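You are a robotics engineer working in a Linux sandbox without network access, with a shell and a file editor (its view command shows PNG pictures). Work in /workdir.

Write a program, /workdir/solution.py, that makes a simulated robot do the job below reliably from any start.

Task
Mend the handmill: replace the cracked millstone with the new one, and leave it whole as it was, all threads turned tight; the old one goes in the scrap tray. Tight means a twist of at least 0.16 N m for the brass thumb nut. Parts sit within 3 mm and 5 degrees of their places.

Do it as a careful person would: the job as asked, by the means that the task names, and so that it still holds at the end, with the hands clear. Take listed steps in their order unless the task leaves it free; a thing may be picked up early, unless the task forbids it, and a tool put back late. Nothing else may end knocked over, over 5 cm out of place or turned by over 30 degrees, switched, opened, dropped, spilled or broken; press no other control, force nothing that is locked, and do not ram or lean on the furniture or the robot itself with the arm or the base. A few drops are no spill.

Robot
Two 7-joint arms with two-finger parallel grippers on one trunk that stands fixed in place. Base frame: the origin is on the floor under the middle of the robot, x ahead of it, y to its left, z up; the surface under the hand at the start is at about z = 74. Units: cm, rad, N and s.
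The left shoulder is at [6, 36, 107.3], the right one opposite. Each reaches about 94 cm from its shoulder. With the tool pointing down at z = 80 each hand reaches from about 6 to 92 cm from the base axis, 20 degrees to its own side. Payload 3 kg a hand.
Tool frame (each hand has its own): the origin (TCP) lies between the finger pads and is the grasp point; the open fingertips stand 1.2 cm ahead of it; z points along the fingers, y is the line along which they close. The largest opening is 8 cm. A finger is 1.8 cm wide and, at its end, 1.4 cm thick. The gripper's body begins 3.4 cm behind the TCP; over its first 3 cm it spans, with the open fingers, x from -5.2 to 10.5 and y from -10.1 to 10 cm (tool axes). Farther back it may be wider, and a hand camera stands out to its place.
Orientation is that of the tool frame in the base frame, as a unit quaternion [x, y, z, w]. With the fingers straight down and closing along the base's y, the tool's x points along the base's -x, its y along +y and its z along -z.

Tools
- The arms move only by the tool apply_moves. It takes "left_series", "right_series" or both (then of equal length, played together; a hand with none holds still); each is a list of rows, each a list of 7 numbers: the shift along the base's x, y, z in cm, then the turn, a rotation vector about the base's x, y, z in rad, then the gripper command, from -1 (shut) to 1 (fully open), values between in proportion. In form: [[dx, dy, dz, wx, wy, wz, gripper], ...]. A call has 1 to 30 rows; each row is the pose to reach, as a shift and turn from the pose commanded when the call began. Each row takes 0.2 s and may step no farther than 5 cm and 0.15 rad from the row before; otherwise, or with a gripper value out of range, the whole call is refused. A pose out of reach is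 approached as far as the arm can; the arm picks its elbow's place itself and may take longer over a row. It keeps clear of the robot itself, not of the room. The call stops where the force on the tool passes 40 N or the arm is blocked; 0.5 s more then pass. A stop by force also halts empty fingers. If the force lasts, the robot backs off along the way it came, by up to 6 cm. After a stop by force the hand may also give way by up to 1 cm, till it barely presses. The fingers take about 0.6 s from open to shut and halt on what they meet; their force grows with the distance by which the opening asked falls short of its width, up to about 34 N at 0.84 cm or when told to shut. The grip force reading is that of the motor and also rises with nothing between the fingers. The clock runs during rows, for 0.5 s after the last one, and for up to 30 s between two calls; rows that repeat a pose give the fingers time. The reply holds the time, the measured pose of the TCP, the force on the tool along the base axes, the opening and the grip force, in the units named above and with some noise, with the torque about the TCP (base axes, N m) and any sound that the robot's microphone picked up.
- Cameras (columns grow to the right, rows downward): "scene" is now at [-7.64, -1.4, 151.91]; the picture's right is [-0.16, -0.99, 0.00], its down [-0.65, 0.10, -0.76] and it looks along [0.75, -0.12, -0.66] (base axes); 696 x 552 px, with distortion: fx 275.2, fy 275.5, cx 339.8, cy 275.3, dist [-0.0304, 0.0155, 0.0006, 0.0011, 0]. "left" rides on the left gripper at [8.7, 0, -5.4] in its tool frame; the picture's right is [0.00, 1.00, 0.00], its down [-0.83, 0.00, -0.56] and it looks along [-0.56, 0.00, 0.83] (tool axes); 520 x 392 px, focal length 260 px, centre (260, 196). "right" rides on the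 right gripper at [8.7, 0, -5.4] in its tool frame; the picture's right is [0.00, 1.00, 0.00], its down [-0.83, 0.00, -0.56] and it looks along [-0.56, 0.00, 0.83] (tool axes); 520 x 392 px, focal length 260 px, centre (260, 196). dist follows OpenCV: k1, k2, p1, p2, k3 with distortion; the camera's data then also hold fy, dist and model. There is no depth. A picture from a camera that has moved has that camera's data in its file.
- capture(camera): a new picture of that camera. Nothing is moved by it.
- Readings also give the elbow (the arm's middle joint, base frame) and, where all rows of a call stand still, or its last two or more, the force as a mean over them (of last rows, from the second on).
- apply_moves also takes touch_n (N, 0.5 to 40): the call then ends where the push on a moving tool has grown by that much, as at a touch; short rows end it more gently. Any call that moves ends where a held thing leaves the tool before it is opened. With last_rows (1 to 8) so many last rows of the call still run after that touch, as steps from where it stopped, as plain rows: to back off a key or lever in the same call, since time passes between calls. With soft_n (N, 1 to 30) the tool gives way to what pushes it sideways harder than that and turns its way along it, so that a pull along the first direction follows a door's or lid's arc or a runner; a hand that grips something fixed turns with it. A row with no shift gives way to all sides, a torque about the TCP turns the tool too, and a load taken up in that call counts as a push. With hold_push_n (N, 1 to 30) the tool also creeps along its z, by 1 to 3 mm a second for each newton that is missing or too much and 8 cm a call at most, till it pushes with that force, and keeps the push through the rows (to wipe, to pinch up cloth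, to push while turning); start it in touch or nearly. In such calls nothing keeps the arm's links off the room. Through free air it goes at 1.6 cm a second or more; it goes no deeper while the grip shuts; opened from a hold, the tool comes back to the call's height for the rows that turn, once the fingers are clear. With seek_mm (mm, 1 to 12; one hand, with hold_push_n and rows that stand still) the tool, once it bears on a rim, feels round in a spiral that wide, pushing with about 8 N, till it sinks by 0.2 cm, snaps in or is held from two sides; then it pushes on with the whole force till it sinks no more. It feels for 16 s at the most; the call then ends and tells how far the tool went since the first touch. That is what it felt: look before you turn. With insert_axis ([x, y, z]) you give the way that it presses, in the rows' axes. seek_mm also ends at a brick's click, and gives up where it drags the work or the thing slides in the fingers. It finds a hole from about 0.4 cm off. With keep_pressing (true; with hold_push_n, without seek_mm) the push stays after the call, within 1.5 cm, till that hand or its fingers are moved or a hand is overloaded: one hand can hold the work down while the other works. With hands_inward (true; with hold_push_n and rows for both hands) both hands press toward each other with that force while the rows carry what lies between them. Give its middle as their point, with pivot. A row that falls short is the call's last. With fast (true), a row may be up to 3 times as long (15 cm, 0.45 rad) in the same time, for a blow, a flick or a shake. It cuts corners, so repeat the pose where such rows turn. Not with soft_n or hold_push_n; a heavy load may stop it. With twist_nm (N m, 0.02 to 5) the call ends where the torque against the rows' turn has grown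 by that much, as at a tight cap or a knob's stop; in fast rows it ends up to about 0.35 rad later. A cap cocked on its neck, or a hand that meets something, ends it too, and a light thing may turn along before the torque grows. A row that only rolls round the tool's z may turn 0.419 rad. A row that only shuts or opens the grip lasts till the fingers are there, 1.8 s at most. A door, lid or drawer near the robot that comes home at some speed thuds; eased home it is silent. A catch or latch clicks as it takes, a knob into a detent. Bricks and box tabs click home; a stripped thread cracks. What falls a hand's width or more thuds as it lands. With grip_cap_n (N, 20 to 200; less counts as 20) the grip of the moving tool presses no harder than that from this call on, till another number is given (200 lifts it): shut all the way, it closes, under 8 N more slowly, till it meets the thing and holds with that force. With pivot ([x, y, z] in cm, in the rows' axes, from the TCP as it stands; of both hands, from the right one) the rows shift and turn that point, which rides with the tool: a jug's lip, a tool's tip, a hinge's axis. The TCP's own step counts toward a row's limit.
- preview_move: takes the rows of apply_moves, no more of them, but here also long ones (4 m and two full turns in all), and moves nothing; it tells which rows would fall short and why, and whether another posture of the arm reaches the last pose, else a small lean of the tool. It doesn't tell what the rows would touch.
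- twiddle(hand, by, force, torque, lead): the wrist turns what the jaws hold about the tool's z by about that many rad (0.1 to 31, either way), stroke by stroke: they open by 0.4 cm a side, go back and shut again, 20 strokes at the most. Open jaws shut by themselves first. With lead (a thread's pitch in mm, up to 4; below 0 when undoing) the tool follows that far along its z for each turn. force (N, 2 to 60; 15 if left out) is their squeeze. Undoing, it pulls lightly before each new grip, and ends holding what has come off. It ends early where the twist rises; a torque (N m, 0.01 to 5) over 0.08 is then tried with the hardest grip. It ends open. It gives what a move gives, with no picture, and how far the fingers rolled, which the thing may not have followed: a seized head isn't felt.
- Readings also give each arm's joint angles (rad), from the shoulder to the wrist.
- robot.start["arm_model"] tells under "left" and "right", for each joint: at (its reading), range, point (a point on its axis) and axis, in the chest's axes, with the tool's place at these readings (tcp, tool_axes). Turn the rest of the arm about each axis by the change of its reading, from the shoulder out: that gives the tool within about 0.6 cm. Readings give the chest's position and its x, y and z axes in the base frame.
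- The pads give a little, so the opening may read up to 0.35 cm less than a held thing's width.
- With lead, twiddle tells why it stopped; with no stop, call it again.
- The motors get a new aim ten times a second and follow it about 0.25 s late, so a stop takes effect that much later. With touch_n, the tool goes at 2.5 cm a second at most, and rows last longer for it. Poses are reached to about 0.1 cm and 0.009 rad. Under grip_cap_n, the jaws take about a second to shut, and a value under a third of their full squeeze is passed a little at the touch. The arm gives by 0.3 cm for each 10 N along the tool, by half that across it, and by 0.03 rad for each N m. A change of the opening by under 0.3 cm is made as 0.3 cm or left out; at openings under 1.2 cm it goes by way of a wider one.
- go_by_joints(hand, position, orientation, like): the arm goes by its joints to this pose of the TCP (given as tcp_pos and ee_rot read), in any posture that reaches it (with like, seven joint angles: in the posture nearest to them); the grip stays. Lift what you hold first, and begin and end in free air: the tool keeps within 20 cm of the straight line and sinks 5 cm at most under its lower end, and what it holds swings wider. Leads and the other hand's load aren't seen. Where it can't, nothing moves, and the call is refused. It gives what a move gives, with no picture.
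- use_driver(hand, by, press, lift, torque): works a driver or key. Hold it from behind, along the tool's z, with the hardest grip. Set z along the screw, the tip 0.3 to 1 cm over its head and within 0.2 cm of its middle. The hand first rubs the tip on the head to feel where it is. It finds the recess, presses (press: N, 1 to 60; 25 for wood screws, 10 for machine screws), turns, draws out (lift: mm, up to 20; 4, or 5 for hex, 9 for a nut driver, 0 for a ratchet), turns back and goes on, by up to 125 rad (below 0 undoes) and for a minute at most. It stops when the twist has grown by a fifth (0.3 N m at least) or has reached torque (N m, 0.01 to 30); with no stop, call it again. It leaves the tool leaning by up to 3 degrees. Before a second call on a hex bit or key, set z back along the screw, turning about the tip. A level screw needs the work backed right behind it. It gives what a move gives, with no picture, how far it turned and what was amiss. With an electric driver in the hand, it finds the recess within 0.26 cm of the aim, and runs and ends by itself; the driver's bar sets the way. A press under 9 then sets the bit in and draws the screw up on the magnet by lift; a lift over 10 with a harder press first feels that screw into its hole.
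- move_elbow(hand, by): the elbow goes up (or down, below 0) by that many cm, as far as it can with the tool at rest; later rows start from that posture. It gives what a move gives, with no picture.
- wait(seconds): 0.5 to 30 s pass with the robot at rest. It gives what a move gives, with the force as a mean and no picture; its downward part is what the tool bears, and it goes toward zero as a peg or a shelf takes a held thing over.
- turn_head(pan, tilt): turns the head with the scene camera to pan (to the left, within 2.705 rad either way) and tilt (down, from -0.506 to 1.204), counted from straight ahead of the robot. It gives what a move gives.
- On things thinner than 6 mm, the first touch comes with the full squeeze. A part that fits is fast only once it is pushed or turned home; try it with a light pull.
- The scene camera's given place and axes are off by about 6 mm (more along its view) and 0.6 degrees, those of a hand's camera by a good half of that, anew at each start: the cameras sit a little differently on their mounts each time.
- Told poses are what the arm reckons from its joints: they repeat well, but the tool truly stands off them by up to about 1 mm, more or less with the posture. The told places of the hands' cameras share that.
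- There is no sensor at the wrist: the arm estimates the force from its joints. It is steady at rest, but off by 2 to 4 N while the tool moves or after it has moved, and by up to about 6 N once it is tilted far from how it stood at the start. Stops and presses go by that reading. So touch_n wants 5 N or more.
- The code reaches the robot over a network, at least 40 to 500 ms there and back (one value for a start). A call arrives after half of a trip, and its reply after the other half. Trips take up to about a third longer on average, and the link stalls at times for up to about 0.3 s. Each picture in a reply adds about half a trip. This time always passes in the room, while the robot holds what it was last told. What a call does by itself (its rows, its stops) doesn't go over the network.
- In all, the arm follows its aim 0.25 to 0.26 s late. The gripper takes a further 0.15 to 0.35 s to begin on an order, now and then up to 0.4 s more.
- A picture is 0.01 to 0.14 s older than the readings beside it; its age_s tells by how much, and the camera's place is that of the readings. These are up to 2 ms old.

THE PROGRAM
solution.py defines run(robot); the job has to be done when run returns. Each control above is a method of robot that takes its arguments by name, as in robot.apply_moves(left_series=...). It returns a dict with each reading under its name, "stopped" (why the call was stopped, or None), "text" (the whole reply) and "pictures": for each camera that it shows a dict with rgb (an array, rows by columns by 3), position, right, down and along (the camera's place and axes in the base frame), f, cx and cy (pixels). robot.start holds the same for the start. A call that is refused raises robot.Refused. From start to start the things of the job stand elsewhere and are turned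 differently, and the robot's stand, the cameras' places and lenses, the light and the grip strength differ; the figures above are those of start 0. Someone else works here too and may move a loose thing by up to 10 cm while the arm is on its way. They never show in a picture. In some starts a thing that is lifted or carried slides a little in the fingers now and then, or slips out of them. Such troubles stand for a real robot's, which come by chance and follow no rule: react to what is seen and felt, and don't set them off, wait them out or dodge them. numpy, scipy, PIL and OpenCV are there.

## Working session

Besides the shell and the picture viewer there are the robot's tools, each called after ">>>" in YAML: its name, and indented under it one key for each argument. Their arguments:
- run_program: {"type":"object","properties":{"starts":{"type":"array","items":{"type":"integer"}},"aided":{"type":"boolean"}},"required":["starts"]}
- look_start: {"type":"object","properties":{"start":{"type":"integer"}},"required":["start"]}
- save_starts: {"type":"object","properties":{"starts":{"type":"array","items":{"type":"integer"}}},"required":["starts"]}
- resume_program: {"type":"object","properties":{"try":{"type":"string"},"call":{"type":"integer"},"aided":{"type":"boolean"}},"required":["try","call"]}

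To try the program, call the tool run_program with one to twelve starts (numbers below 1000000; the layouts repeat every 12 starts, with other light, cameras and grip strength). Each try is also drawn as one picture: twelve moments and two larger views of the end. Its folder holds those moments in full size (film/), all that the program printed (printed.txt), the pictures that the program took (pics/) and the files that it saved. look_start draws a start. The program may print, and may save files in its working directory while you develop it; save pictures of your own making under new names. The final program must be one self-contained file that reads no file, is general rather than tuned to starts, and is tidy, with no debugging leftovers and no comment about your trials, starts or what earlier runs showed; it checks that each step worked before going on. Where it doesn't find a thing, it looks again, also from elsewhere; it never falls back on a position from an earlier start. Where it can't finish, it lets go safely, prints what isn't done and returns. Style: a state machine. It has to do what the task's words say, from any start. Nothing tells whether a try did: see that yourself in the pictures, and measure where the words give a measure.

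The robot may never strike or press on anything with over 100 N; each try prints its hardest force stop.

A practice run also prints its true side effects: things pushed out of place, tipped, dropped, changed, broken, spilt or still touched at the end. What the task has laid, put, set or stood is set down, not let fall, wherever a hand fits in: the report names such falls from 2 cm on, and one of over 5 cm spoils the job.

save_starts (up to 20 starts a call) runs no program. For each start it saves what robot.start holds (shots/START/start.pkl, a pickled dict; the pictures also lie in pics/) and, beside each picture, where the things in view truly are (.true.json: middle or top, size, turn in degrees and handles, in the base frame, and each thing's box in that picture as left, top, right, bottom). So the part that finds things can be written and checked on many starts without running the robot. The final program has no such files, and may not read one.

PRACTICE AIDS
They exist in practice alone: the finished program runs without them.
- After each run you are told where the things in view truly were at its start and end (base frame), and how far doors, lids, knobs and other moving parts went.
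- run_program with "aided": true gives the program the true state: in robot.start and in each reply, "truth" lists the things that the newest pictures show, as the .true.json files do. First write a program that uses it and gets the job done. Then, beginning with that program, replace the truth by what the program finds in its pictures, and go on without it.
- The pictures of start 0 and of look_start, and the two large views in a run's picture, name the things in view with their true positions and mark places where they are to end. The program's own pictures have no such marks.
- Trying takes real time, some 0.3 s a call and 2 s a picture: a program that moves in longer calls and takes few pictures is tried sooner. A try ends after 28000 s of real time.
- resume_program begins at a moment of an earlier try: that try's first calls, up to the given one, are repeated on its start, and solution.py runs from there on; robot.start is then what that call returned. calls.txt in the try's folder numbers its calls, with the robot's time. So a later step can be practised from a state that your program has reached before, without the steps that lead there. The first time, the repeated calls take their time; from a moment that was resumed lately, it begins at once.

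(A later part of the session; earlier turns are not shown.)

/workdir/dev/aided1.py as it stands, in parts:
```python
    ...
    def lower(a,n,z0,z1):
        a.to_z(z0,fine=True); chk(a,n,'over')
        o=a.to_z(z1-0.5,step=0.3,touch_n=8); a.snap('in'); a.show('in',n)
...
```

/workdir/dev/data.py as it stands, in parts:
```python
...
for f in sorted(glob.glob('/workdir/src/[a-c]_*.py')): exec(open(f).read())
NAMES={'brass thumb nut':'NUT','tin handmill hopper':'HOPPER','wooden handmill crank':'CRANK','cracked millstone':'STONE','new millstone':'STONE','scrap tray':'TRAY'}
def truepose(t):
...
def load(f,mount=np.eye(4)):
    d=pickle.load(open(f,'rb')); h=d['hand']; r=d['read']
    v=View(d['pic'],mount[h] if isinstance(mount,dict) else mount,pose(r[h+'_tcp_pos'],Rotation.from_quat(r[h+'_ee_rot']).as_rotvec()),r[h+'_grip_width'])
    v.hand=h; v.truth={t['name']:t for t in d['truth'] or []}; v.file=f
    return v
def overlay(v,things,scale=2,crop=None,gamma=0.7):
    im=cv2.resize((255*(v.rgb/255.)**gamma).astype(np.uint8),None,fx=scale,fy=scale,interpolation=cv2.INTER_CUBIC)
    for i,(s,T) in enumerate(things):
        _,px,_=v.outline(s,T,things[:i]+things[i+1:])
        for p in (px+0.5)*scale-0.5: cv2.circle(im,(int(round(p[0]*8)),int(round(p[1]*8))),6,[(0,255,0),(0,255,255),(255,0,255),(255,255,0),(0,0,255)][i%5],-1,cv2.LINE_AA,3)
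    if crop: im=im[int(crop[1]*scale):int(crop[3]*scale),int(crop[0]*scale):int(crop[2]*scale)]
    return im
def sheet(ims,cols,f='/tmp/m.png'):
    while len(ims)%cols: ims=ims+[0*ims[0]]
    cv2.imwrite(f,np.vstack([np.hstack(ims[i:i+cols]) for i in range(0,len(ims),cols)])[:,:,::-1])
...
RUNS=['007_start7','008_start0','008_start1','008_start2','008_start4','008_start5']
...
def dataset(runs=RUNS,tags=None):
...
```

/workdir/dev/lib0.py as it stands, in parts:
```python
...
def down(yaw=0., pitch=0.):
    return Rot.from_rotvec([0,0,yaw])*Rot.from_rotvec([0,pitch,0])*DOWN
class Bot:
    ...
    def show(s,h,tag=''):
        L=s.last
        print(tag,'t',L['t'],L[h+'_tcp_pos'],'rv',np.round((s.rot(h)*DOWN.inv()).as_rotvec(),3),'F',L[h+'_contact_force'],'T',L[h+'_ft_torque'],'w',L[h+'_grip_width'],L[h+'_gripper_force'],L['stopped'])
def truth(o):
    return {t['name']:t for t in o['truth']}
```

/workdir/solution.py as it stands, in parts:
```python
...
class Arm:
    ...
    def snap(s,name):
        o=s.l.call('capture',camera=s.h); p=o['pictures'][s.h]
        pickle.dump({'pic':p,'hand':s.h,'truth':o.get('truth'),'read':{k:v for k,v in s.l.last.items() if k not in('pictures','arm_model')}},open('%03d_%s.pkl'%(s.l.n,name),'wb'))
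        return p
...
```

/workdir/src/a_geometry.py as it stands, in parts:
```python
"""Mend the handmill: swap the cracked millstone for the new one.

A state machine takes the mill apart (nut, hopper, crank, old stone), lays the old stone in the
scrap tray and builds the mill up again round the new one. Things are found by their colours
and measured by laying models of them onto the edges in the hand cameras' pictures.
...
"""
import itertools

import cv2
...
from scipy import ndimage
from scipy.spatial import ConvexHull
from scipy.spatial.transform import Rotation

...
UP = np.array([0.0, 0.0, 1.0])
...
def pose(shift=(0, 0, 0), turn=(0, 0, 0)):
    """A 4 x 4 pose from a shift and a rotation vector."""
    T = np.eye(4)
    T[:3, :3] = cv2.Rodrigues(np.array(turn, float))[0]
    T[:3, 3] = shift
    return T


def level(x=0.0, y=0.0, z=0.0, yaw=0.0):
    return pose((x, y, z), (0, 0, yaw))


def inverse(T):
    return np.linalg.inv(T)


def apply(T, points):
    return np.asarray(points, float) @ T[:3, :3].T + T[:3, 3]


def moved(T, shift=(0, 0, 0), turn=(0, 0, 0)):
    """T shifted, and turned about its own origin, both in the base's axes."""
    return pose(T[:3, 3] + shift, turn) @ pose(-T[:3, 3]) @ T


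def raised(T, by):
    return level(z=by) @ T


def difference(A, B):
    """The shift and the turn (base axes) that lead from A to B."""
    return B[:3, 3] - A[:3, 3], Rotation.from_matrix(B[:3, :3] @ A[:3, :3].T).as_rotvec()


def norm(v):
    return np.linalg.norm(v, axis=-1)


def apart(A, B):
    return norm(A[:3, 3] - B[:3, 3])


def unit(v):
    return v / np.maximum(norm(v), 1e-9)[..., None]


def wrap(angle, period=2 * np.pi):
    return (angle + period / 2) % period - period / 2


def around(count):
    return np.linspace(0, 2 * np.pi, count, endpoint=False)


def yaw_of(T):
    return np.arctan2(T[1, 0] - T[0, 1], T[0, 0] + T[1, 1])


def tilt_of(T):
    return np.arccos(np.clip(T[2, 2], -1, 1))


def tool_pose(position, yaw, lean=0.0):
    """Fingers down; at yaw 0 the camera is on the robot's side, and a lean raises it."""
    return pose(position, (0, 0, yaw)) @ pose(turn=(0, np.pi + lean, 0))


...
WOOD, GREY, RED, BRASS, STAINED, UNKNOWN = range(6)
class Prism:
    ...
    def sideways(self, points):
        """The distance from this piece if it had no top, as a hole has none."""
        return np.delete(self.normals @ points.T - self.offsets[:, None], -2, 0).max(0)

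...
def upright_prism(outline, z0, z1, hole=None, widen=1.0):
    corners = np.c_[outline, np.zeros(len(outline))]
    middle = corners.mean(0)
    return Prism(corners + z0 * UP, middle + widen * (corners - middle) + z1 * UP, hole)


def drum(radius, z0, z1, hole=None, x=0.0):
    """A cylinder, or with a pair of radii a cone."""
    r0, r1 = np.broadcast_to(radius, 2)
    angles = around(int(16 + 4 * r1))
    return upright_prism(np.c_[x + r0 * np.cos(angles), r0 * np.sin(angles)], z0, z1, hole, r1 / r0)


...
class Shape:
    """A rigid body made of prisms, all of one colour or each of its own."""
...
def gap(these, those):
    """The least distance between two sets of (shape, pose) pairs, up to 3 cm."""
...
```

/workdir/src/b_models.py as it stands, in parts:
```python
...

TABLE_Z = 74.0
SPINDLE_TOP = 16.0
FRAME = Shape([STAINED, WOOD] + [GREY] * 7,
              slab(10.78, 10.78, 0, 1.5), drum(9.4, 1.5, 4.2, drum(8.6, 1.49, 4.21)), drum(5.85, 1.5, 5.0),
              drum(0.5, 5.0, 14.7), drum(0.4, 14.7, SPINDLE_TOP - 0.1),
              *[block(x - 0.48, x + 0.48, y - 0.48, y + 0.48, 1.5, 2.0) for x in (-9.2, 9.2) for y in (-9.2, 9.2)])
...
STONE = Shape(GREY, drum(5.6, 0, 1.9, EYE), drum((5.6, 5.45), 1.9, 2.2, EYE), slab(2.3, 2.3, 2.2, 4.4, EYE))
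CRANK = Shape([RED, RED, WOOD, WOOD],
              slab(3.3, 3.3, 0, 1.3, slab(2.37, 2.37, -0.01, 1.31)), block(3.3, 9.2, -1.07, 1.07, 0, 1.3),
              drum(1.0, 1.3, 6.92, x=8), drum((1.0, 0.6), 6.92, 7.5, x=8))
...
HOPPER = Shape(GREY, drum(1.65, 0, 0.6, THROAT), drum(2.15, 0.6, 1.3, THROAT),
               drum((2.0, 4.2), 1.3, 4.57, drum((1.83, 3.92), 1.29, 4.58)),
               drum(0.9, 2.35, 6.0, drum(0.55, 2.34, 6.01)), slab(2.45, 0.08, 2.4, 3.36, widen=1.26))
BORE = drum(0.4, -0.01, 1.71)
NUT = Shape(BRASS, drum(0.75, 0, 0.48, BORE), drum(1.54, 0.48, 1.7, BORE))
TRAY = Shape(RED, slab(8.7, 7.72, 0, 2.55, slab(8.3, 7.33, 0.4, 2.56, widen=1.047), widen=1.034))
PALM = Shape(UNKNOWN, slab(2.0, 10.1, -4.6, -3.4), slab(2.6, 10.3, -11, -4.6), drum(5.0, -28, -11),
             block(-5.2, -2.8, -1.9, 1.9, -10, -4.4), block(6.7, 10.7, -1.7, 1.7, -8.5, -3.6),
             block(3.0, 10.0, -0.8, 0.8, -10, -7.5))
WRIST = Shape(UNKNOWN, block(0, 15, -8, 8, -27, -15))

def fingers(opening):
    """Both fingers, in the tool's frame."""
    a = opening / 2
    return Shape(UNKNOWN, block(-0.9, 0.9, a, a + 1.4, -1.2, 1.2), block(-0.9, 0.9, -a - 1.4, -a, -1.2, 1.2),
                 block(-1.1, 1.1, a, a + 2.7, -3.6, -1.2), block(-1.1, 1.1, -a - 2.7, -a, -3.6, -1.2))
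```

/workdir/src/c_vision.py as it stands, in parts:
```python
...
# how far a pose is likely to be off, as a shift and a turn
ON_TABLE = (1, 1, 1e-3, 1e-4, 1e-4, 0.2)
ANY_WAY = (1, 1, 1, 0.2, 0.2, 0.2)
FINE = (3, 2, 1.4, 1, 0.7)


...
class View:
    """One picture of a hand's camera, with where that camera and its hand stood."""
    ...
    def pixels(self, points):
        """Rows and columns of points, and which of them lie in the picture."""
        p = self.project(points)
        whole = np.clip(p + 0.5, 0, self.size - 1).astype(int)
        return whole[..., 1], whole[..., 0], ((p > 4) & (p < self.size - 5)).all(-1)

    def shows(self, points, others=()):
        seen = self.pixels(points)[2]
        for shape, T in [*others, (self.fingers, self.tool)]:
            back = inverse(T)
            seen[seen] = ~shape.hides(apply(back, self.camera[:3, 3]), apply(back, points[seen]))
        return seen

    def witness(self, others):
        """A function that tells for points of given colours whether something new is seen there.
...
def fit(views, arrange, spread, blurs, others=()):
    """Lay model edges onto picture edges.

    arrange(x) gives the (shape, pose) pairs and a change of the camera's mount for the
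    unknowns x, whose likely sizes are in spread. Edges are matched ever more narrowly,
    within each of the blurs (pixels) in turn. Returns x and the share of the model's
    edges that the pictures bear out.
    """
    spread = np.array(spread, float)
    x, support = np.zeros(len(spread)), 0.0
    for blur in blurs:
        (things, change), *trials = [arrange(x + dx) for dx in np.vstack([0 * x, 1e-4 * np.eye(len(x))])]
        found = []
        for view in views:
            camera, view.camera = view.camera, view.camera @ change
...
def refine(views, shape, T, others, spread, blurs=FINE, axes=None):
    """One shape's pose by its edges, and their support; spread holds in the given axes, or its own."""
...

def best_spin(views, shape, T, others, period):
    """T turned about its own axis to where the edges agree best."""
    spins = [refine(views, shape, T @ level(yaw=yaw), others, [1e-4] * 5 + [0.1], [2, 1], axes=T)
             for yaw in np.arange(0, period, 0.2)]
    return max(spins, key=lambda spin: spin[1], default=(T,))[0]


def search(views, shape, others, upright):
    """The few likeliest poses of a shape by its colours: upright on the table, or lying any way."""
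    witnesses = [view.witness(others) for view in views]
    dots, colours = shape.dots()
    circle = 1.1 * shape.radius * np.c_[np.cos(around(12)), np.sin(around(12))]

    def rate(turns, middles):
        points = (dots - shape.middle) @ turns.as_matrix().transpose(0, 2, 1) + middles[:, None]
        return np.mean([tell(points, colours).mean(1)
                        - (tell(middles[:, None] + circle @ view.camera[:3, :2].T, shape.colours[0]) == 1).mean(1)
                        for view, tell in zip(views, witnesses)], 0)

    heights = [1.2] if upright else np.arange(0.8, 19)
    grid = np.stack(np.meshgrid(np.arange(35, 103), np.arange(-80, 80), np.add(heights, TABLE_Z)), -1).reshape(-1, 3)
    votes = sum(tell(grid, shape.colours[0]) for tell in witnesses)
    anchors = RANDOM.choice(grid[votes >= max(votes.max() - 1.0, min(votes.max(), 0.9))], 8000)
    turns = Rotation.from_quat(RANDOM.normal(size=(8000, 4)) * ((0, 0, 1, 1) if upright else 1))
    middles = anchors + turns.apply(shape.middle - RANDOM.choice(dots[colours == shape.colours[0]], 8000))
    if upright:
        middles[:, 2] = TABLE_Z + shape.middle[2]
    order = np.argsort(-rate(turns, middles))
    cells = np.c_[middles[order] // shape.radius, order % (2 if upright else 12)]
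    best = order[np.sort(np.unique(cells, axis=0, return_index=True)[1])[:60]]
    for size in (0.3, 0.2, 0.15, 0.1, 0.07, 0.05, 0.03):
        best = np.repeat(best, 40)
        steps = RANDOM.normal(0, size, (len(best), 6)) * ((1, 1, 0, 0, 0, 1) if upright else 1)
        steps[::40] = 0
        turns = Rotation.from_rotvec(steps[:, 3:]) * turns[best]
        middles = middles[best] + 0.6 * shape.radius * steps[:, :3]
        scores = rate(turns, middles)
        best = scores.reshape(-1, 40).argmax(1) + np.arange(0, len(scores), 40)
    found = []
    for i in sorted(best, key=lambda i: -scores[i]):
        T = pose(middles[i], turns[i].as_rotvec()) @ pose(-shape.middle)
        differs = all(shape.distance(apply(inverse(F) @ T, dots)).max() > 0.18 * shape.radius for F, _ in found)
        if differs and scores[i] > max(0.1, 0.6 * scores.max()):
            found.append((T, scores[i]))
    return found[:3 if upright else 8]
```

View /tmp/m.png

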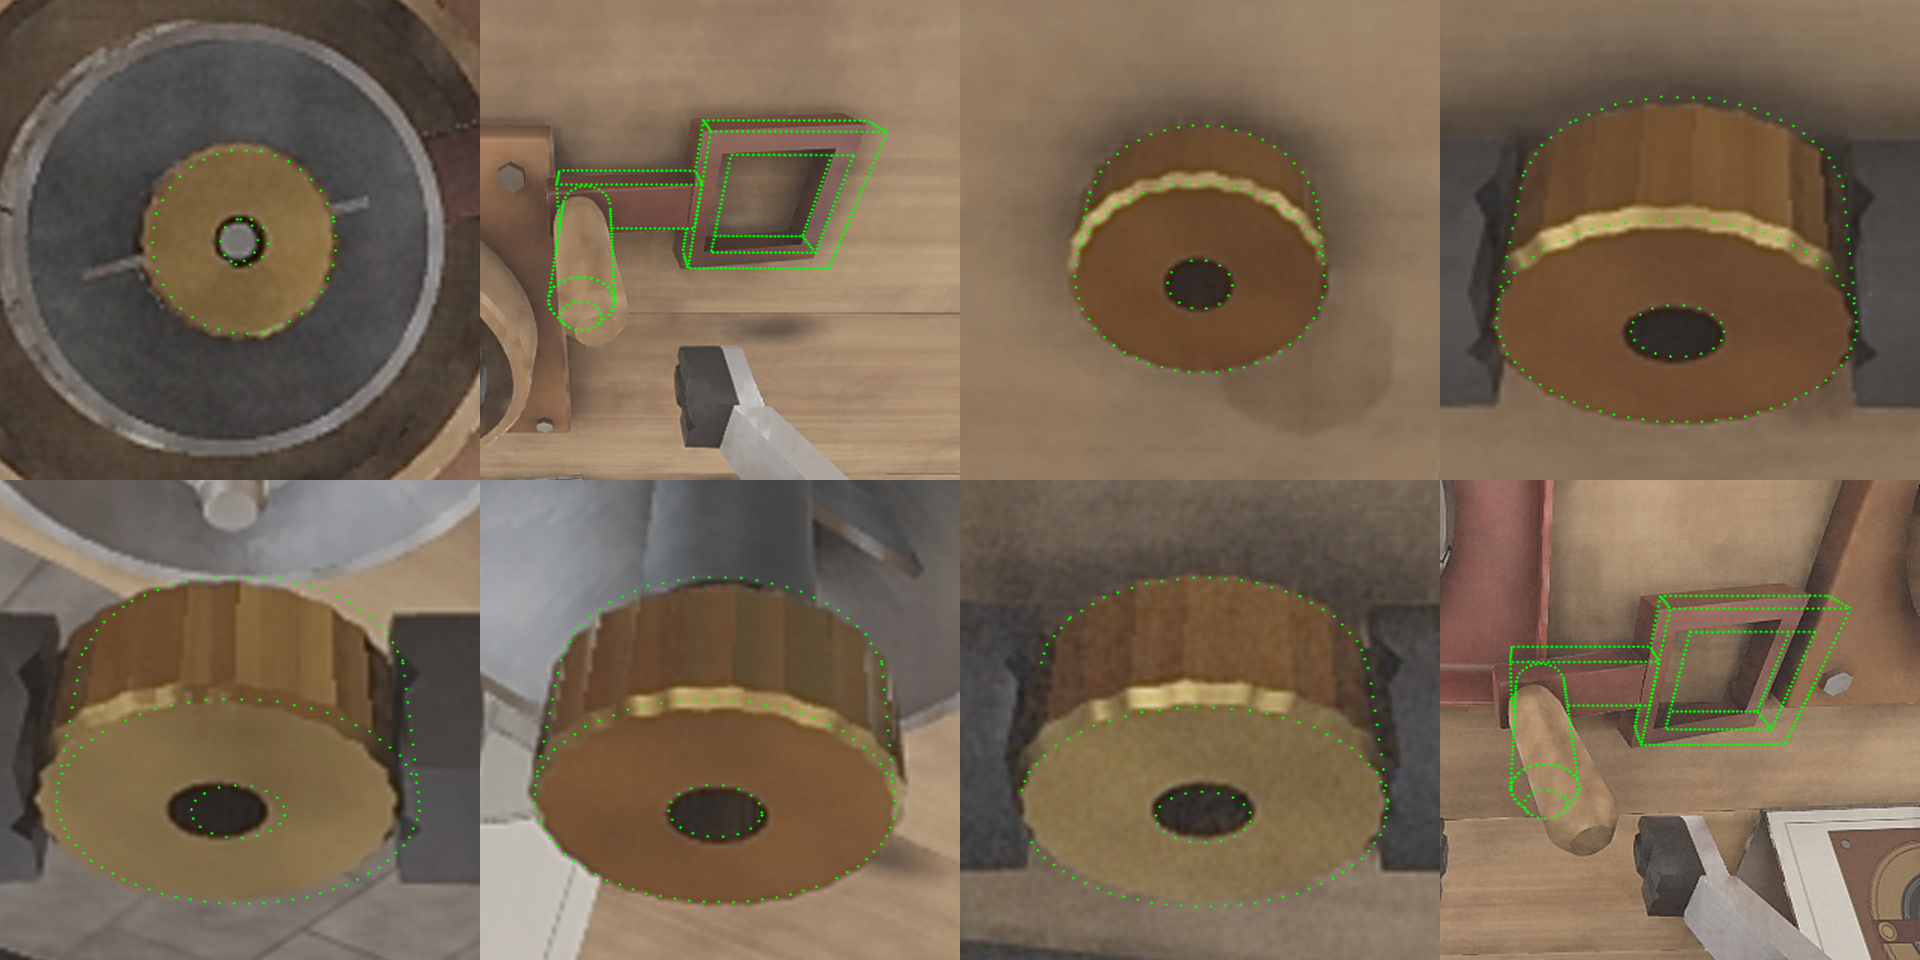

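```bash
cd /workdir/dev && cat > t10.py <<'E'
from data import *
D=[]
for v in dataset(tags=('lifted','carried','low','grip','in')):
    n='brass thumb nut'
    if n in v.things and norm(v.things[n][1][:3,3]+1.3*UP-v.tool[:3,3])<.5: D.append((v,v.things[n][1]))
print(len(D))
for r,c,cz,b,z0 in [(1.57,.1,.1,.42,.5),(1.57,.1,.1,.42,.6),(1.57,.08,.1,.42,.6),(1.58,.1,.1,.42,.6),(1.56,.08,.08,.42,.58),(1.57,.08,.08,.43,.58)]:
    B=drum(b,-.01,1.71); sh=Shape(BRASS,drum(.75,0,z0,B),drum(r,z0,1.7-cz,B),drum((r,r-c),1.7-cz,1.7,B)); E=[]; rg=np.random.default_rng(1)
    for v,T in D:
        P=v.tool@pose((rg.normal()*.1,0,rg.normal()*.1))@inverse(v.tool)@T
        F,su=refine([v],sh,P,[],(.3,.05,.3,.01,.1,.01),(5,3,2,1.4,1,1),axes=v.tool); ds,dr=difference(T@pose(sh.middle),F@pose(sh.middle)); E.append((*(ds@v.tool[:3,:3]),57*(dr@v.tool[:3,1]),su))
    E=np.array(E); print(r,c,cz,b,z0,np.median(E,0).round(3),E.std(0))
E
time python3 t10.py
```

```text
34
1.57 0.1 0.1 0.42 0.5 [-0.07  0.01  0.04 -1.38  0.6 ] [0.09 0.07 0.08 0.59 0.07]
1.57 0.1 0.1 0.42 0.6 [ 0.14  0.   -0.07 -0.26  0.68] [0.05 0.07 0.06 0.4  0.08]
1.57 0.08 0.1 0.42 0.6 [ 0.13  0.   -0.04 -0.07  0.68] [0.05 0.07 0.06 0.38 0.08]
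1.58 0.1 0.1 0.42 0.6 [ 0.11  0.   -0.04 -0.22  0.68] [0.05 0.07 0.06 0.37 0.08]
1.56 0.08 0.08 0.42 0.58 [ 0.1   0.01 -0.03 -0.75  0.63] [0.05 0.07 0.06 0.39 0.07]
1.57 0.08 0.08 0.43 0.58 [ 0.07  0.   -0.01 -0.62  0.63] [0.06 0.07 0.06 0.62 0.07]
real	0m13.055s
user	0m11.512s
sys	0m1.056s
```

```bash
cd /workdir/src && python3 - <<'E'
s=open('b_models.py').read()
s=s.replace("""BORE = drum(0.4, -0.01, 1.71)
NUT = Shape(BRASS, drum(0.75, 0, 0.48, BORE), drum(1.54, 0.48, 1.7, BORE))""","""BORE = drum(0.43, -0.01, 1.71)
NUT = Shape(BRASS, drum(0.75, 0, 0.57, BORE), drum(1.59, 0.57, 1.6, BORE), drum((1.59, 1.49), 1.6, 1.7, BORE))""")
s=s.replace("TABLE_Z = 74.0\nSPINDLE_TOP = 16.0\n","SPINDLE_TOP, PITCH, THREAD = 16.0, 0.125, 0.74\n")
s=s.replace("def fingers(opening):","@functools.lru_cache(maxsize=64)\ndef fingers(opening):")
open('b_models.py','w').write(s)
s=open('a_geometry.py').read()
s=s.replace("import itertools\n","import functools\nimport itertools\nfrom collections import namedtuple\nfrom enum import Enum\n").replace("from scipy.spatial import ConvexHull\n","")
s=s.replace("def tool_pose(position",'''def standing(T, z):
    """T set upright at a height."""
    return level(*T[:2, 3], z, yaw_of(T))


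def spun_towards(T, other, period):
    """Of the poses that look like T, the one nearest to another; period 0 is for a round thing."""
    angle = yaw_of(inverse(T) @ other)
    return T @ level(yaw=angle - wrap(angle, period) if period else angle)


def tool_pose(position''')
open('a_geometry.py','w').write(s)
s=open('c_vision.py').read()
s=s.replace("def search(views, shape, others, upright):","def search(views, shape, others, ground, upright):")
s=s.replace("upright on the table, or lying any way","upright on the ground (points), or any way over it")
s=s.replace("""    heights = [1.2] if upright else np.arange(0.8, 19)
    grid = np.stack(np.meshgrid(np.arange(35, 103), np.arange(-80, 80), np.add(heights, TABLE_Z)), -1).reshape(-1, 3)
""","""    grid = np.vstack([ground + height * UP for height in ([1.2] if upright else np.arange(0.8, 19))])
""").replace("TABLE_Z + shape.middle[2]","ground[0, 2] + shape.middle[2]")
s=s.replace("for F, _ in found)","for F in found)").replace("found.append((T, scores[i]))","found.append(T)")
s=s.replace('''ON_TABLE = (1, 1, 1e-3, 1e-4, 1e-4, 0.2)
ANY_WAY = (1, 1, 1, 0.2, 0.2, 0.2)
FINE = (3, 2, 1.4, 1, 0.7)
''','''FIXED = (1e-5,) * 6
UPRIGHT = (1, 1, 0.03, 1e-4, 1e-4, 0.2)
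ANY_WAY = (1, 1, 1, 0.2, 0.2, 0.2)
ON_SPINDLE = (0.02, 0.02, 0.1, 0.01, 0.01, 0.1)
IN_FINGERS = (0.5, 0.05, 0.5, 0.01, 0.1, 0.02)
# ever narrower widths (pixels) within which edges are matched
ROUGH, FINE, NEAR = (4, 3, 2, 1.4), (3, 2, 1.4, 1, 0.7), (10, 7, 5, 3, 2, 1.4, 1)
''')
s=s.replace('''def best_spin(''','''def agreement(views, shape, T, others):
    """The share of a shape's visible points that show its colours, and the share that is visible."""
    dots, colours = shape.dots()
    told = np.array([view.witness(others)(apply(T, dots), colours) for view in views])
    return (told > 0).sum() / max(np.count_nonzero(told), 1), (told != 0).mean()


def best_spin(''')
s=s.replace("[1e-4] * 5 + [0.1], [2, 1]","(*FIXED[:5], 0.1), (2, 1)")
open('c_vision.py','w').write(s)
E
cat > d_bench.py <<'E'
# ---------------------------------------------------------------- the things and where they are

Place = Enum("Place", "UNKNOWN TABLE TRAY MILL ASTRAY HAND")
Pinch = namedtuple("Pinch", "point yaws width cost")


class Thing:
    """period is the turn after which it looks the same; seat and mouth are the heights over the
    table at which it sits in the mill and at which it begins to fit on."""

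    def __init__(self, name, shape, period, seat=None, mouth=None, pinches=()):
        self.name, self.shape, self.period = name, shape, period
        self.seat, self.mouth, self.pinches = seat, mouth, pinches
        self.pose, self.place, self.views, self.first_yaw = None, Place.UNKNOWN, [], 0.0

    @property
    def middle(self):
        return apply(self.pose, self.shape.middle)


class Bench:
    """What is known of the table and the things on it."""

    def __init__(self):
        boss = [Pinch((0, 0, 3.1), around(4), 4.6, 0)]
        self.mill = Thing("mill", FRAME, np.pi / 2)
        self.tray = Thing("scrap tray", TRAY, np.pi)
        self.old = Thing("cracked stone", STONE, np.pi / 2, 5.0, SPINDLE_TOP, boss)
        self.new = Thing("new stone", STONE, np.pi / 2, 5.0, SPINDLE_TOP, boss)
        self.crank = Thing("crank", CRANK, 2 * np.pi, 7.2, 9.4, [
            Pinch((8, 0, 6.2), around(2) + np.pi / 2, 2.0, 0), Pinch((8, 0, 6.2), around(8), 2.0, 2),
            Pinch((5.2, 0, 0.65), around(2), 2.14, 3), Pinch((0, 0, 0.65), around(2), 6.6, 3)])
        self.hopper = Thing("hopper", HOPPER, np.pi, 8.8, 13.65, [
            Pinch((0, 0, 5.4), around(16), 1.8, 0), Pinch((0, 0, 0.1), around(16), 4.3, 3)])
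        self.nut = Thing("thumb nut", NUT, 0, 14.85, SPINDLE_TOP, [Pinch((0, 0, 1.35), around(16), 3.13, 0)])
        self.stack = [self.new, self.crank, self.hopper, self.nut]
        self.parts = [self.old, *self.stack]
        self.things = [self.mill, self.tray, *self.parts]
        self.z = 74.0
        self.cells = np.stack(np.mgrid[30:120, -90:90], -1)
        self.top, self.clutter = None, []

    def points(self, mask):
        return np.c_[self.cells[mask], np.full(mask.sum(), self.z)]

    def solid_over(self, mask, colour, z0, z1):
        outline = cv2.approxPolyDP(cv2.convexHull(self.cells[mask].astype(np.float32)), 0.8, True)
        return Shape(colour, upright_prism(outline[:, 0], z0, z1))

    @property
    def ground(self):
        return [(self.table, level(z=self.z))]

    def solids(self, *without):
        return self.clutter + [(t.shape, t.pose) for t in self.things
                               if t.place is not Place.UNKNOWN and t not in without]

    def at(self, *places):
        return [part for part in self.parts if part.place in places]

    def seat_of(self, part):
        """Where a part belongs in the mill; the crank goes by the stone that it sits on."""
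        yaw = part.first_yaw
        if part is self.crank and self.new.place is Place.MILL:
            yaw += wrap(yaw_of(self.new.pose) - yaw, np.pi / 2)
        return level(*self.mill.pose[:3, 3] + part.seat * UP, yaw)

    def bare_and_covered(self, views):
        """The cells of the table's plane that show bare wood, and those that show something unknown."""
        points = self.points(np.ones(self.cells.shape[:2], bool))
        seen = np.array([view.shows(points, self.solids()) for view in views])
        wood = np.array([view.colours[view.pixels(points)[:2]] == WOOD for view in views])
        bare, seen = ((a & seen).any(0).reshape(self.cells.shape[:2]) for a in (wood, seen))
        return bare, seen & ~bare

    def map_table(self, views):
        labels, count = ndimage.label(ndimage.binary_opening(self.bare_and_covered(views)[0], np.ones((5, 5))))
        if count:
            self.table = self.solid_over(labels == np.bincount(labels[labels > 0]).argmax(), WOOD, -4, 0)
            self.top = self.table.distance(np.c_[self.cells.reshape(-1, 2), -np.ones(labels.size)]) < 0
            self.top = self.top.reshape(labels.shape)
        return count > 0

    def map_clutter(self, views):
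        """Whatever is on the table, is larger than a part and isn't known counts as a tall obstacle."""
        self.clutter = []
        large = ndimage.binary_opening(self.bare_and_covered(views)[1] & self.top, np.ones((13, 13)))
        labels, count = ndimage.label(large)
        self.clutter = [(self.solid_over(labels == i + 1, UNKNOWN, 0, 28), level(z=self.z)) for i in range(count)]

    def put(self, thing, T, views):
        """Note a thing's pose, and the kind of place that this is."""
        thing.place, thing.pose, thing.views = Place.ASTRAY, T, list(views)
        if tilt_of(T) > 0.08:
            return
        if thing.seat and apart(T, self.seat_of(thing)) < 0.4:
            thing.place, thing.pose = Place.MILL, level(*self.seat_of(thing)[:3, 3], yaw_of(T))
        elif thing.seat and self.in_tray(thing):
            thing.place, thing.pose = Place.TRAY, standing(T, self.z + 0.4)
        elif abs(T[2, 3] - self.z) < 0.35:
            thing.place, thing.pose = Place.TABLE, standing(T, T[2, 3])

    def in_tray(self, part):
        skin = apply(inverse(self.tray.pose) @ part.pose, part.shape.skin)
        return (abs(skin[:, :2]) < TRAY.high[:2]).all() and skin[:, 2].min() < 1.0

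    def locate(self, thing, views, any_way=False):
        """Search the views for a thing. Returns its likeliest pose, or None, and whether that is sure."""
        shape, others = thing.shape, self.solids(thing)
        scene, ground = others + self.ground, self.points(self.top)
        guesses = [(T, UPRIGHT) for T in search(views, shape, scene, ground, True)]
        if any_way:
            over = pose(shape.middle, (np.pi, 0, 0)) @ pose(-shape.middle)
            loose = [T for T, _ in guesses[:1]] + search(views, shape, scene, ground, False)
            guesses += [(T, ANY_WAY) for T in loose + [T @ over for T in loose[:4]] + [self.seat_of(thing)]]
        best, merit = None, 0.0
        for T, spread in guesses:
            T, support = refine(views, shape, T, others, spread, ROUGH + (1,))
            resting = not any_way or abs(gap([(shape, T)], scene)) < 0.5
            support *= min(agreement(views, shape, T, scene)[0] / 0.7, 1) * (1 if resting else 0.5)
            if support > 1.05 * merit:
                best, merit = (T, spread), support
        if best is None:
            return None, False
        T, spread = best
        if shape in (STONE, HOPPER):
            T = best_spin(views, shape, T, others, thing.period)
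        T = refine(views, shape, T, others, spread)[0]
        return T if thing.pose is None else spun_towards(T, thing.pose, thing.period), merit > 0.36

    def note_stack(self, views):
        """Note how the parts are turned in the mill as it stands at first."""
        whole = [self.crank, self.old, self.hopper, self.nut]
        for part in whole:
            self.put(part, self.seat_of(part), [])
        for part in whole:
            part.pose = best_spin(views, part.shape, part.pose, self.solids(part), part.period)
            part.first_yaw = yaw_of(part.pose)
        self.new.first_yaw = self.crank.first_yaw

    def fit_mill(self, views, blurs, calibrate=False):
        """Measure the mill's pose, with all that sits in it. Returns the change of the mount, and the support."""
        members, start = [self.mill, *self.at(Place.MILL)], self.mill.pose

        def arrange(x):
            change = start @ level(*x[:4]) @ inverse(start)
            return [(t.shape, change @ t.pose) for t in members], pose(x[4:7], x[7:]) if calibrate else np.eye(4)
        spread = [0.5, 0.5, 0.5, 0.02, 0.4, 0.4, 0.8] + [0.008] * 3 if calibrate else [0.05, 0.05, 0.02, 0.001]
        x, support = fit(views, arrange, spread, blurs, self.solids(*members))
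        placed, mount = arrange(x)
        if support > 0.3:
            for thing, (_, T) in zip(members, placed):
                thing.pose = T
        return mount, support

    def confirm(self, thing, view, blurs=FINE):
        """Measure a resting thing anew, if the view shows it about where it was."""
        if thing.place is Place.MILL:
            self.fit_mill([view], FINE)
        spread = {Place.MILL: ON_SPINDLE, Place.ASTRAY: ANY_WAY}.get(thing.place, UPRIGHT)
        views, others = [*thing.views[-3:], view], self.solids(thing)
        T = refine(views, thing.shape, thing.pose, others, spread, blurs)[0]
        support = refine([view], thing.shape, T, others, FIXED, (1.4,))[1]
        if support > 0.3 and agreement([view], thing.shape, T, others + self.ground)[0] > 0.5:
            self.put(thing, T, views)
        else:
            thing.place = Place.UNKNOWN
        return thing.place is not Place.UNKNOWN

    def check_bystanders(self, view, *without):
        """Notice loose things that are no longer where they were, and find them if they are in view."""
        for thing in self.things[1:]:
            if thing.place in (Place.TABLE, Place.TRAY, Place.ASTRAY) and thing not in without:
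                if view.pixels(thing.middle)[2]:
                    share, visible = agreement([view], thing.shape, thing.pose, self.solids(thing) + self.ground)
                    if visible > 0.5 and share < 0.45:
                        self.spot_again(thing, view)

    def spot_again(self, thing, view):
        thing.place = Place.UNKNOWN
        T, sure = self.locate(thing, [view])
        if sure:
            self.put(thing, T, [view])
        return sure


E
cat > e_arm.py <<'E'
# ---------------------------------------------------------------- the arms

class Trouble(Exception):
    """A step didn't go as it should."""


class Arm:
    """One arm with its hand and camera. The readings are shared by both arms."""

    ROLL = 2.55

    def __init__(self, robot, readings, name):
        self.robot, self.readings, self.name = robot, readings, name
        self.side = 1 if name == "left" else -1
        self.shoulder = np.add(readings["chest position"], readings["arm_model"][name]["point"][0])
        self.home = tool_pose(self.shoulder + (46, -4 * self.side, 6), 0)
        self.mount, self.opening = np.eye(4), 8.0

    def read(self, what):
        return self.readings[f"{self.name}_{what}"]

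    @property
    def pose(self):
        return pose(self.read("tcp_pos"), Rotation.from_quat(self.read("ee_rot")).as_rotvec())

    @property
    def width(self):
        return self.read("grip_width")

    def from_shoulder(self, T):
        return T[:3, 3] - 20.7 * T[:3, 2] - self.shoulder

    def spare_reach(self, T):
        line = self.from_shoulder(T)
        ahead = line @ T[:3, 2]
        return 71.9 - np.hypot(ahead, norm(line - ahead * T[:3, 2]) - 8.8)

    def roll(self, T):
        """How far the wrist is rolled from the middle of its range."""
        x, y, _ = (0.4 * UP - unit(self.from_shoulder(T) * (1, 1, 0))) @ T[:3, :3]
        return wrap(np.arctan2(y, x) + self.side * np.pi / 4)

    def strain(self, T):
        """How awkward a pose is for the arm; infinite if it can't be taken."""
        spare, roll, lean = self.spare_reach(T), abs(self.roll(T)), np.pi - tilt_of(T)
        if spare < 0.3 or roll > self.ROLL + 0.2 or lean > 1.3:
            return np.inf
        return 0.25 * max(4 - spare, 0) + 0.5 * (roll / self.ROLL) ** 4 + 2 * lean + 2 * max(-T[2, 0], 0)

    def body(self, T, opening):
        return [(fingers(opening), T), (PALM, T), (WRIST, T @ level(yaw=self.roll(T) - self.side * np.pi / 4))]

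    def coordinates(self, T):
        """Position, swing from the vertical, and yaw as the wrist has to be wound for it."""
        swing = unit(np.cross(-UP, T[:3, 2])) * (np.pi - tilt_of(T))
        x, y, _ = (pose(turn=-swing) @ T)[:3, 1]
        line = self.from_shoulder(T)
        wound = np.arctan2(line[1], line[0]) + self.roll(T) - self.side * np.pi / 4
        return np.r_[T[:3, 3], swing, wound + wrap(np.arctan2(-x, y) - wound)]

    def line(self, A, B, step):
        a, b = self.coordinates(A), self.coordinates(B)
        count = 1 + int(max(norm((b - a)[:3]) / step, (norm((b - a)[3:6]) + abs((b - a)[6])) / 0.14))
        return [pose(c[:3], c[3:6]) @ tool_pose((0, 0, 0), c[6]) for c in np.linspace(a, b, count + 1)]

    def call(self, control, **arguments):
        reply = getattr(self.robot, control)(**arguments)
        self.readings.update(reply)
        if "left the tool" in (reply["stopped"] or ""):
            raise Trouble("a part slipped from the fingers")
        return reply

    def series(self, steps):
        return {f"{self.name}_series": [[*map(float, shift), *map(float, turn), self.opening / 4 - 1]
                                        for shift, turn in steps]}

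    def send(self, steps, **options):
        return self.call("apply_moves", **self.series(steps), **options)["stopped"]

    def can_pass(self, *poses):
        way = [self.pose]
        for T in poses:
            way += self.line(way[-1], T, 10)[:0:-9][::-1]
        reply = self.robot.preview_move(**self.series([difference(way[0], T) for T in way[1:]]))
        return "fall short" not in reply["text"]

    def move(self, T, step, **options):
        """Go straight to a pose. Returns why the move was stopped, or None."""
        way = self.line(self.pose, T, step)
        for i in range(0, len(way) - 1, 21):
            stopped = self.send([difference(way[i], P) for P in way[i + 1:i + 22]], **options)
            if stopped:
                return stopped
        shift, turn = difference(self.pose, T)
        return "out of reach" if norm(shift) > 0.7 or norm(turn) > 0.06 else None

    def feel(self, T, force=8, step=0.5):
        """Go slowly, and stop at a touch. Returns whether the way was free."""
        return not self.move(T, step, touch_n=force)

    def go(self, T, step=4.0, **options):
        stopped = self.move(T, step, **options)
        if stopped:
            raise Trouble(f"the {self.name} hand didn't get through: {stopped}")

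    def creep(self, T, force=10):
        self.go(T, 0.5, touch_n=force)

    def settle(self, T):
        for _ in range(4):
            shift, turn = difference(self.pose, T)
            if norm(shift) > 0.05 or norm(turn) > 0.007:
                self.creep(T)

    def open(self, opening):
        self.opening = opening
        self.send([((0, 0, 0), (0, 0, 0))])

    def wind(self, way, pitch=0.0):
        """Roll the wrist to one end (1 is anticlockwise from above) along a thread. Returns the rise."""
        angle = way * self.ROLL - self.roll(self.pose)
        angles = np.linspace(0, angle, 2 + int(abs(angle) / 0.4))[1:]
        if self.send([(pitch * a / (2 * np.pi) * UP, a * UP) for a in angles]):
            raise Trouble("the wrist was stopped while turning the nut")
        return pitch * angle / (2 * np.pi)

    def look(self):
        picture = self.call("capture", camera=self.name)["pictures"][self.name]
        return View(picture, self.mount, self.pose, round(self.width, 1))

    def viewpoints(self, target, distance, floor):
        """Poses in reach and no lower than floor, from which the camera sees a point from three sides."""
        outward = unit((target - self.shoulder) * (1, 1, 0))
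        for turn, lean in ((0.0, 0.0), (1.5, 0.0), (2.85, 0.6)):
            T = tool_pose(target, np.arctan2(outward[1], outward[0]) - self.side * turn, lean)
            T = T @ pose((0.45 * distance - 8.7, 0, 5.4 - 0.9 * distance))
            T[2, 3] = max(T[2, 3], floor + 4 * lean)
            for _ in range(80):
                if self.spare_reach(T) < 1.5:
                    T = moved(T, -0.5 * outward)
            yield T


E
cat > f_plan.py <<'E'
# ---------------------------------------------------------------- planning

Plan = namedtuple("Plan", "arm part grasp width opening aim goal")


def grasps(part):
    """The tool's poses in a part's frame, each with its cost, the width held and the opening."""
    for pinch in part.pinches:
        for yaw, lean, back, play in itertools.product(pinch.yaws, around(20), (0, 1.05), (2.4, 0.9)):
            grasp = tool_pose(pinch.point, yaw, lean) @ level(z=-back)
            yield pinch.cost + 1.5 * back + (play < 1), grasp, pinch.width, min(pinch.width + play, 8.0)


def hover(bench, T):
    """The pose over T from which the hand looks before it goes down."""
    return raised(T, max(6.0, bench.z + 12 - T[2, 3]))


def over_spindle(bench, part, P):
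    """How far a part at P has to rise to pass over the spindle."""
    return max(bench.mill.pose[2, 3] + SPINDLE_TOP + 1.3 - apply(P, part.shape.skin)[:, 2].min(), 0)


def crowding(bench, arm, part, P, grasp, opening):
    """How tight it is for the open hand on its way down to a part at P; infinite if it doesn't fit."""
    least = 3.0
    for height in (0, 1.5, 3.5, 6, 10):
        body = arm.body(raised(P @ grasp, height), opening)
        if gap(body, bench.ground + [(part.shape, P)]) < 0.03:
            return np.inf
        least = min(least, gap(body, bench.solids(part)))
        if least < 0.15:
            return np.inf
    return max(1.5 - least, 0)


def effort(bench, arm, part, P, grasp, high):
    """The strain of holding a part at P, and over it."""
    rise = over_spindle(bench, part, P) if high else 6.0
    return max(arm.strain(P @ grasp), arm.strain(raised(P @ grasp, rise)))


def squarely(grasp):
    """Whether a grasp holds the nut so that the wrist can turn it on its thread."""
    return np.pi - tilt_of(grasp) < 0.06 and norm(grasp[:2, 3]) < 0.25 and grasp[2, 3] < 2.1


def free_spots(bench, arms, part):
    """Upright poses on the table with their costs: near, roomy, far from its edges and well in reach."""
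    shape, grip = part.shape, pose(part.pinches[0].point, (0, np.pi, 0))
    fitter = max(arms, key=lambda arm: arm.spare_reach(bench.seat_of(part) @ grip))
    points = bench.points(bench.top & (bench.cells % 2 == 0).all(-1))
    edge = -bench.table.pieces[0].sideways(points)
    spots = []
    for yaw in yaw_of(part.pose) + around(4):
        T = level(yaw=yaw) @ pose(-shape.middle * (1, 1, 0))
        outline = apply(T, shape.skin[::12] * (1, 1, 0)) + 0.3 * UP
        spread = (points[:, None] + outline).reshape(-1, 3)
        room = np.min([other.distance(apply(inverse(P), spread), 8.0).reshape(len(points), -1).min(1)
                       for other, P in bench.solids(part)], 0)
        spare = np.array([fitter.spare_reach(pose(p) @ T @ grip) for p in points])
        cost = (0.04 * norm(points - bench.mill.pose[:3, 3]) + 0.02 * norm(points - part.middle)
                + 0.05 * (8 - room) ** 2 + 0.01 * np.maximum(20 - edge, 0) ** 2 + 0.05 * np.maximum(7 - spare, 0) ** 2)
        cost[(room < 1.5) | (edge < shape.radius + 3)] = np.inf
        for _ in range(6):
            best = cost.argmin()
            spots.append((cost[best], pose(points[best]) @ T))
            cost[norm(points - points[best]) < 7] = np.inf
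    return spots


def goals(bench, arms, part, aim):
    """The poses in which a part may be put at a kind of place, with their costs."""
    if aim is Place.TABLE:
        return free_spots(bench, arms, part)
    if aim is Place.TRAY:
        return [(0, bench.tray.pose @ level(z=0.4, yaw=yaw)) for yaw in around(16)]
    ways = {bench.new: 4, bench.nut: 16}.get(part, 1)
    return [(0, bench.seat_of(part) @ level(yaw=yaw)) for yaw in around(ways)]


def best_plan(bench, arms, part, aim, picks):
    """The cheapest way to a goal from picks, which are (cost, arm, grasp, width, opening), or None."""
    ends = sorted(goals(bench, arms, part, aim), key=lambda end: end[0])
    held, high = part.place is Place.HAND, Place.MILL in (aim, part.place)
    options = []
    for cost, arm, grasp, width, opening in picks:
        cost += 0 if held else effort(bench, arm, part, part.pose, grasp, high)
        if np.isfinite(cost) and (squarely(grasp) or not (part is bench.nut and high)):
            for extra, goal in ends:
                if (goal @ grasp)[2, 2] < -0.25:
                    winding = abs(arm.roll(goal @ grasp) - arm.roll(part.pose @ grasp))
                    total = cost + extra + effort(bench, arm, part, goal, grasp, high) + 0.15 * winding
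                    options.append((total, Plan(arm, part, grasp, width, opening, aim, goal)))
    tightness, best, least = {}, None, np.inf
    for total, plan in sorted(options, key=lambda option: option[0]):
        if total > least - 0.5 or np.isinf(total):
            break
        key = plan.arm, id(plan.grasp)
        if key not in tightness:
            tightness[key] = 0 if held else crowding(bench, plan.arm, part, part.pose, plan.grasp, plan.opening)
        total += tightness[key]
        if total < least:
            total += crowding(bench, plan.arm, part, plan.goal, plan.grasp, plan.opening)
        if total < least and plan.arm.can_pass(part.pose @ plan.grasp, plan.goal @ plan.grasp):
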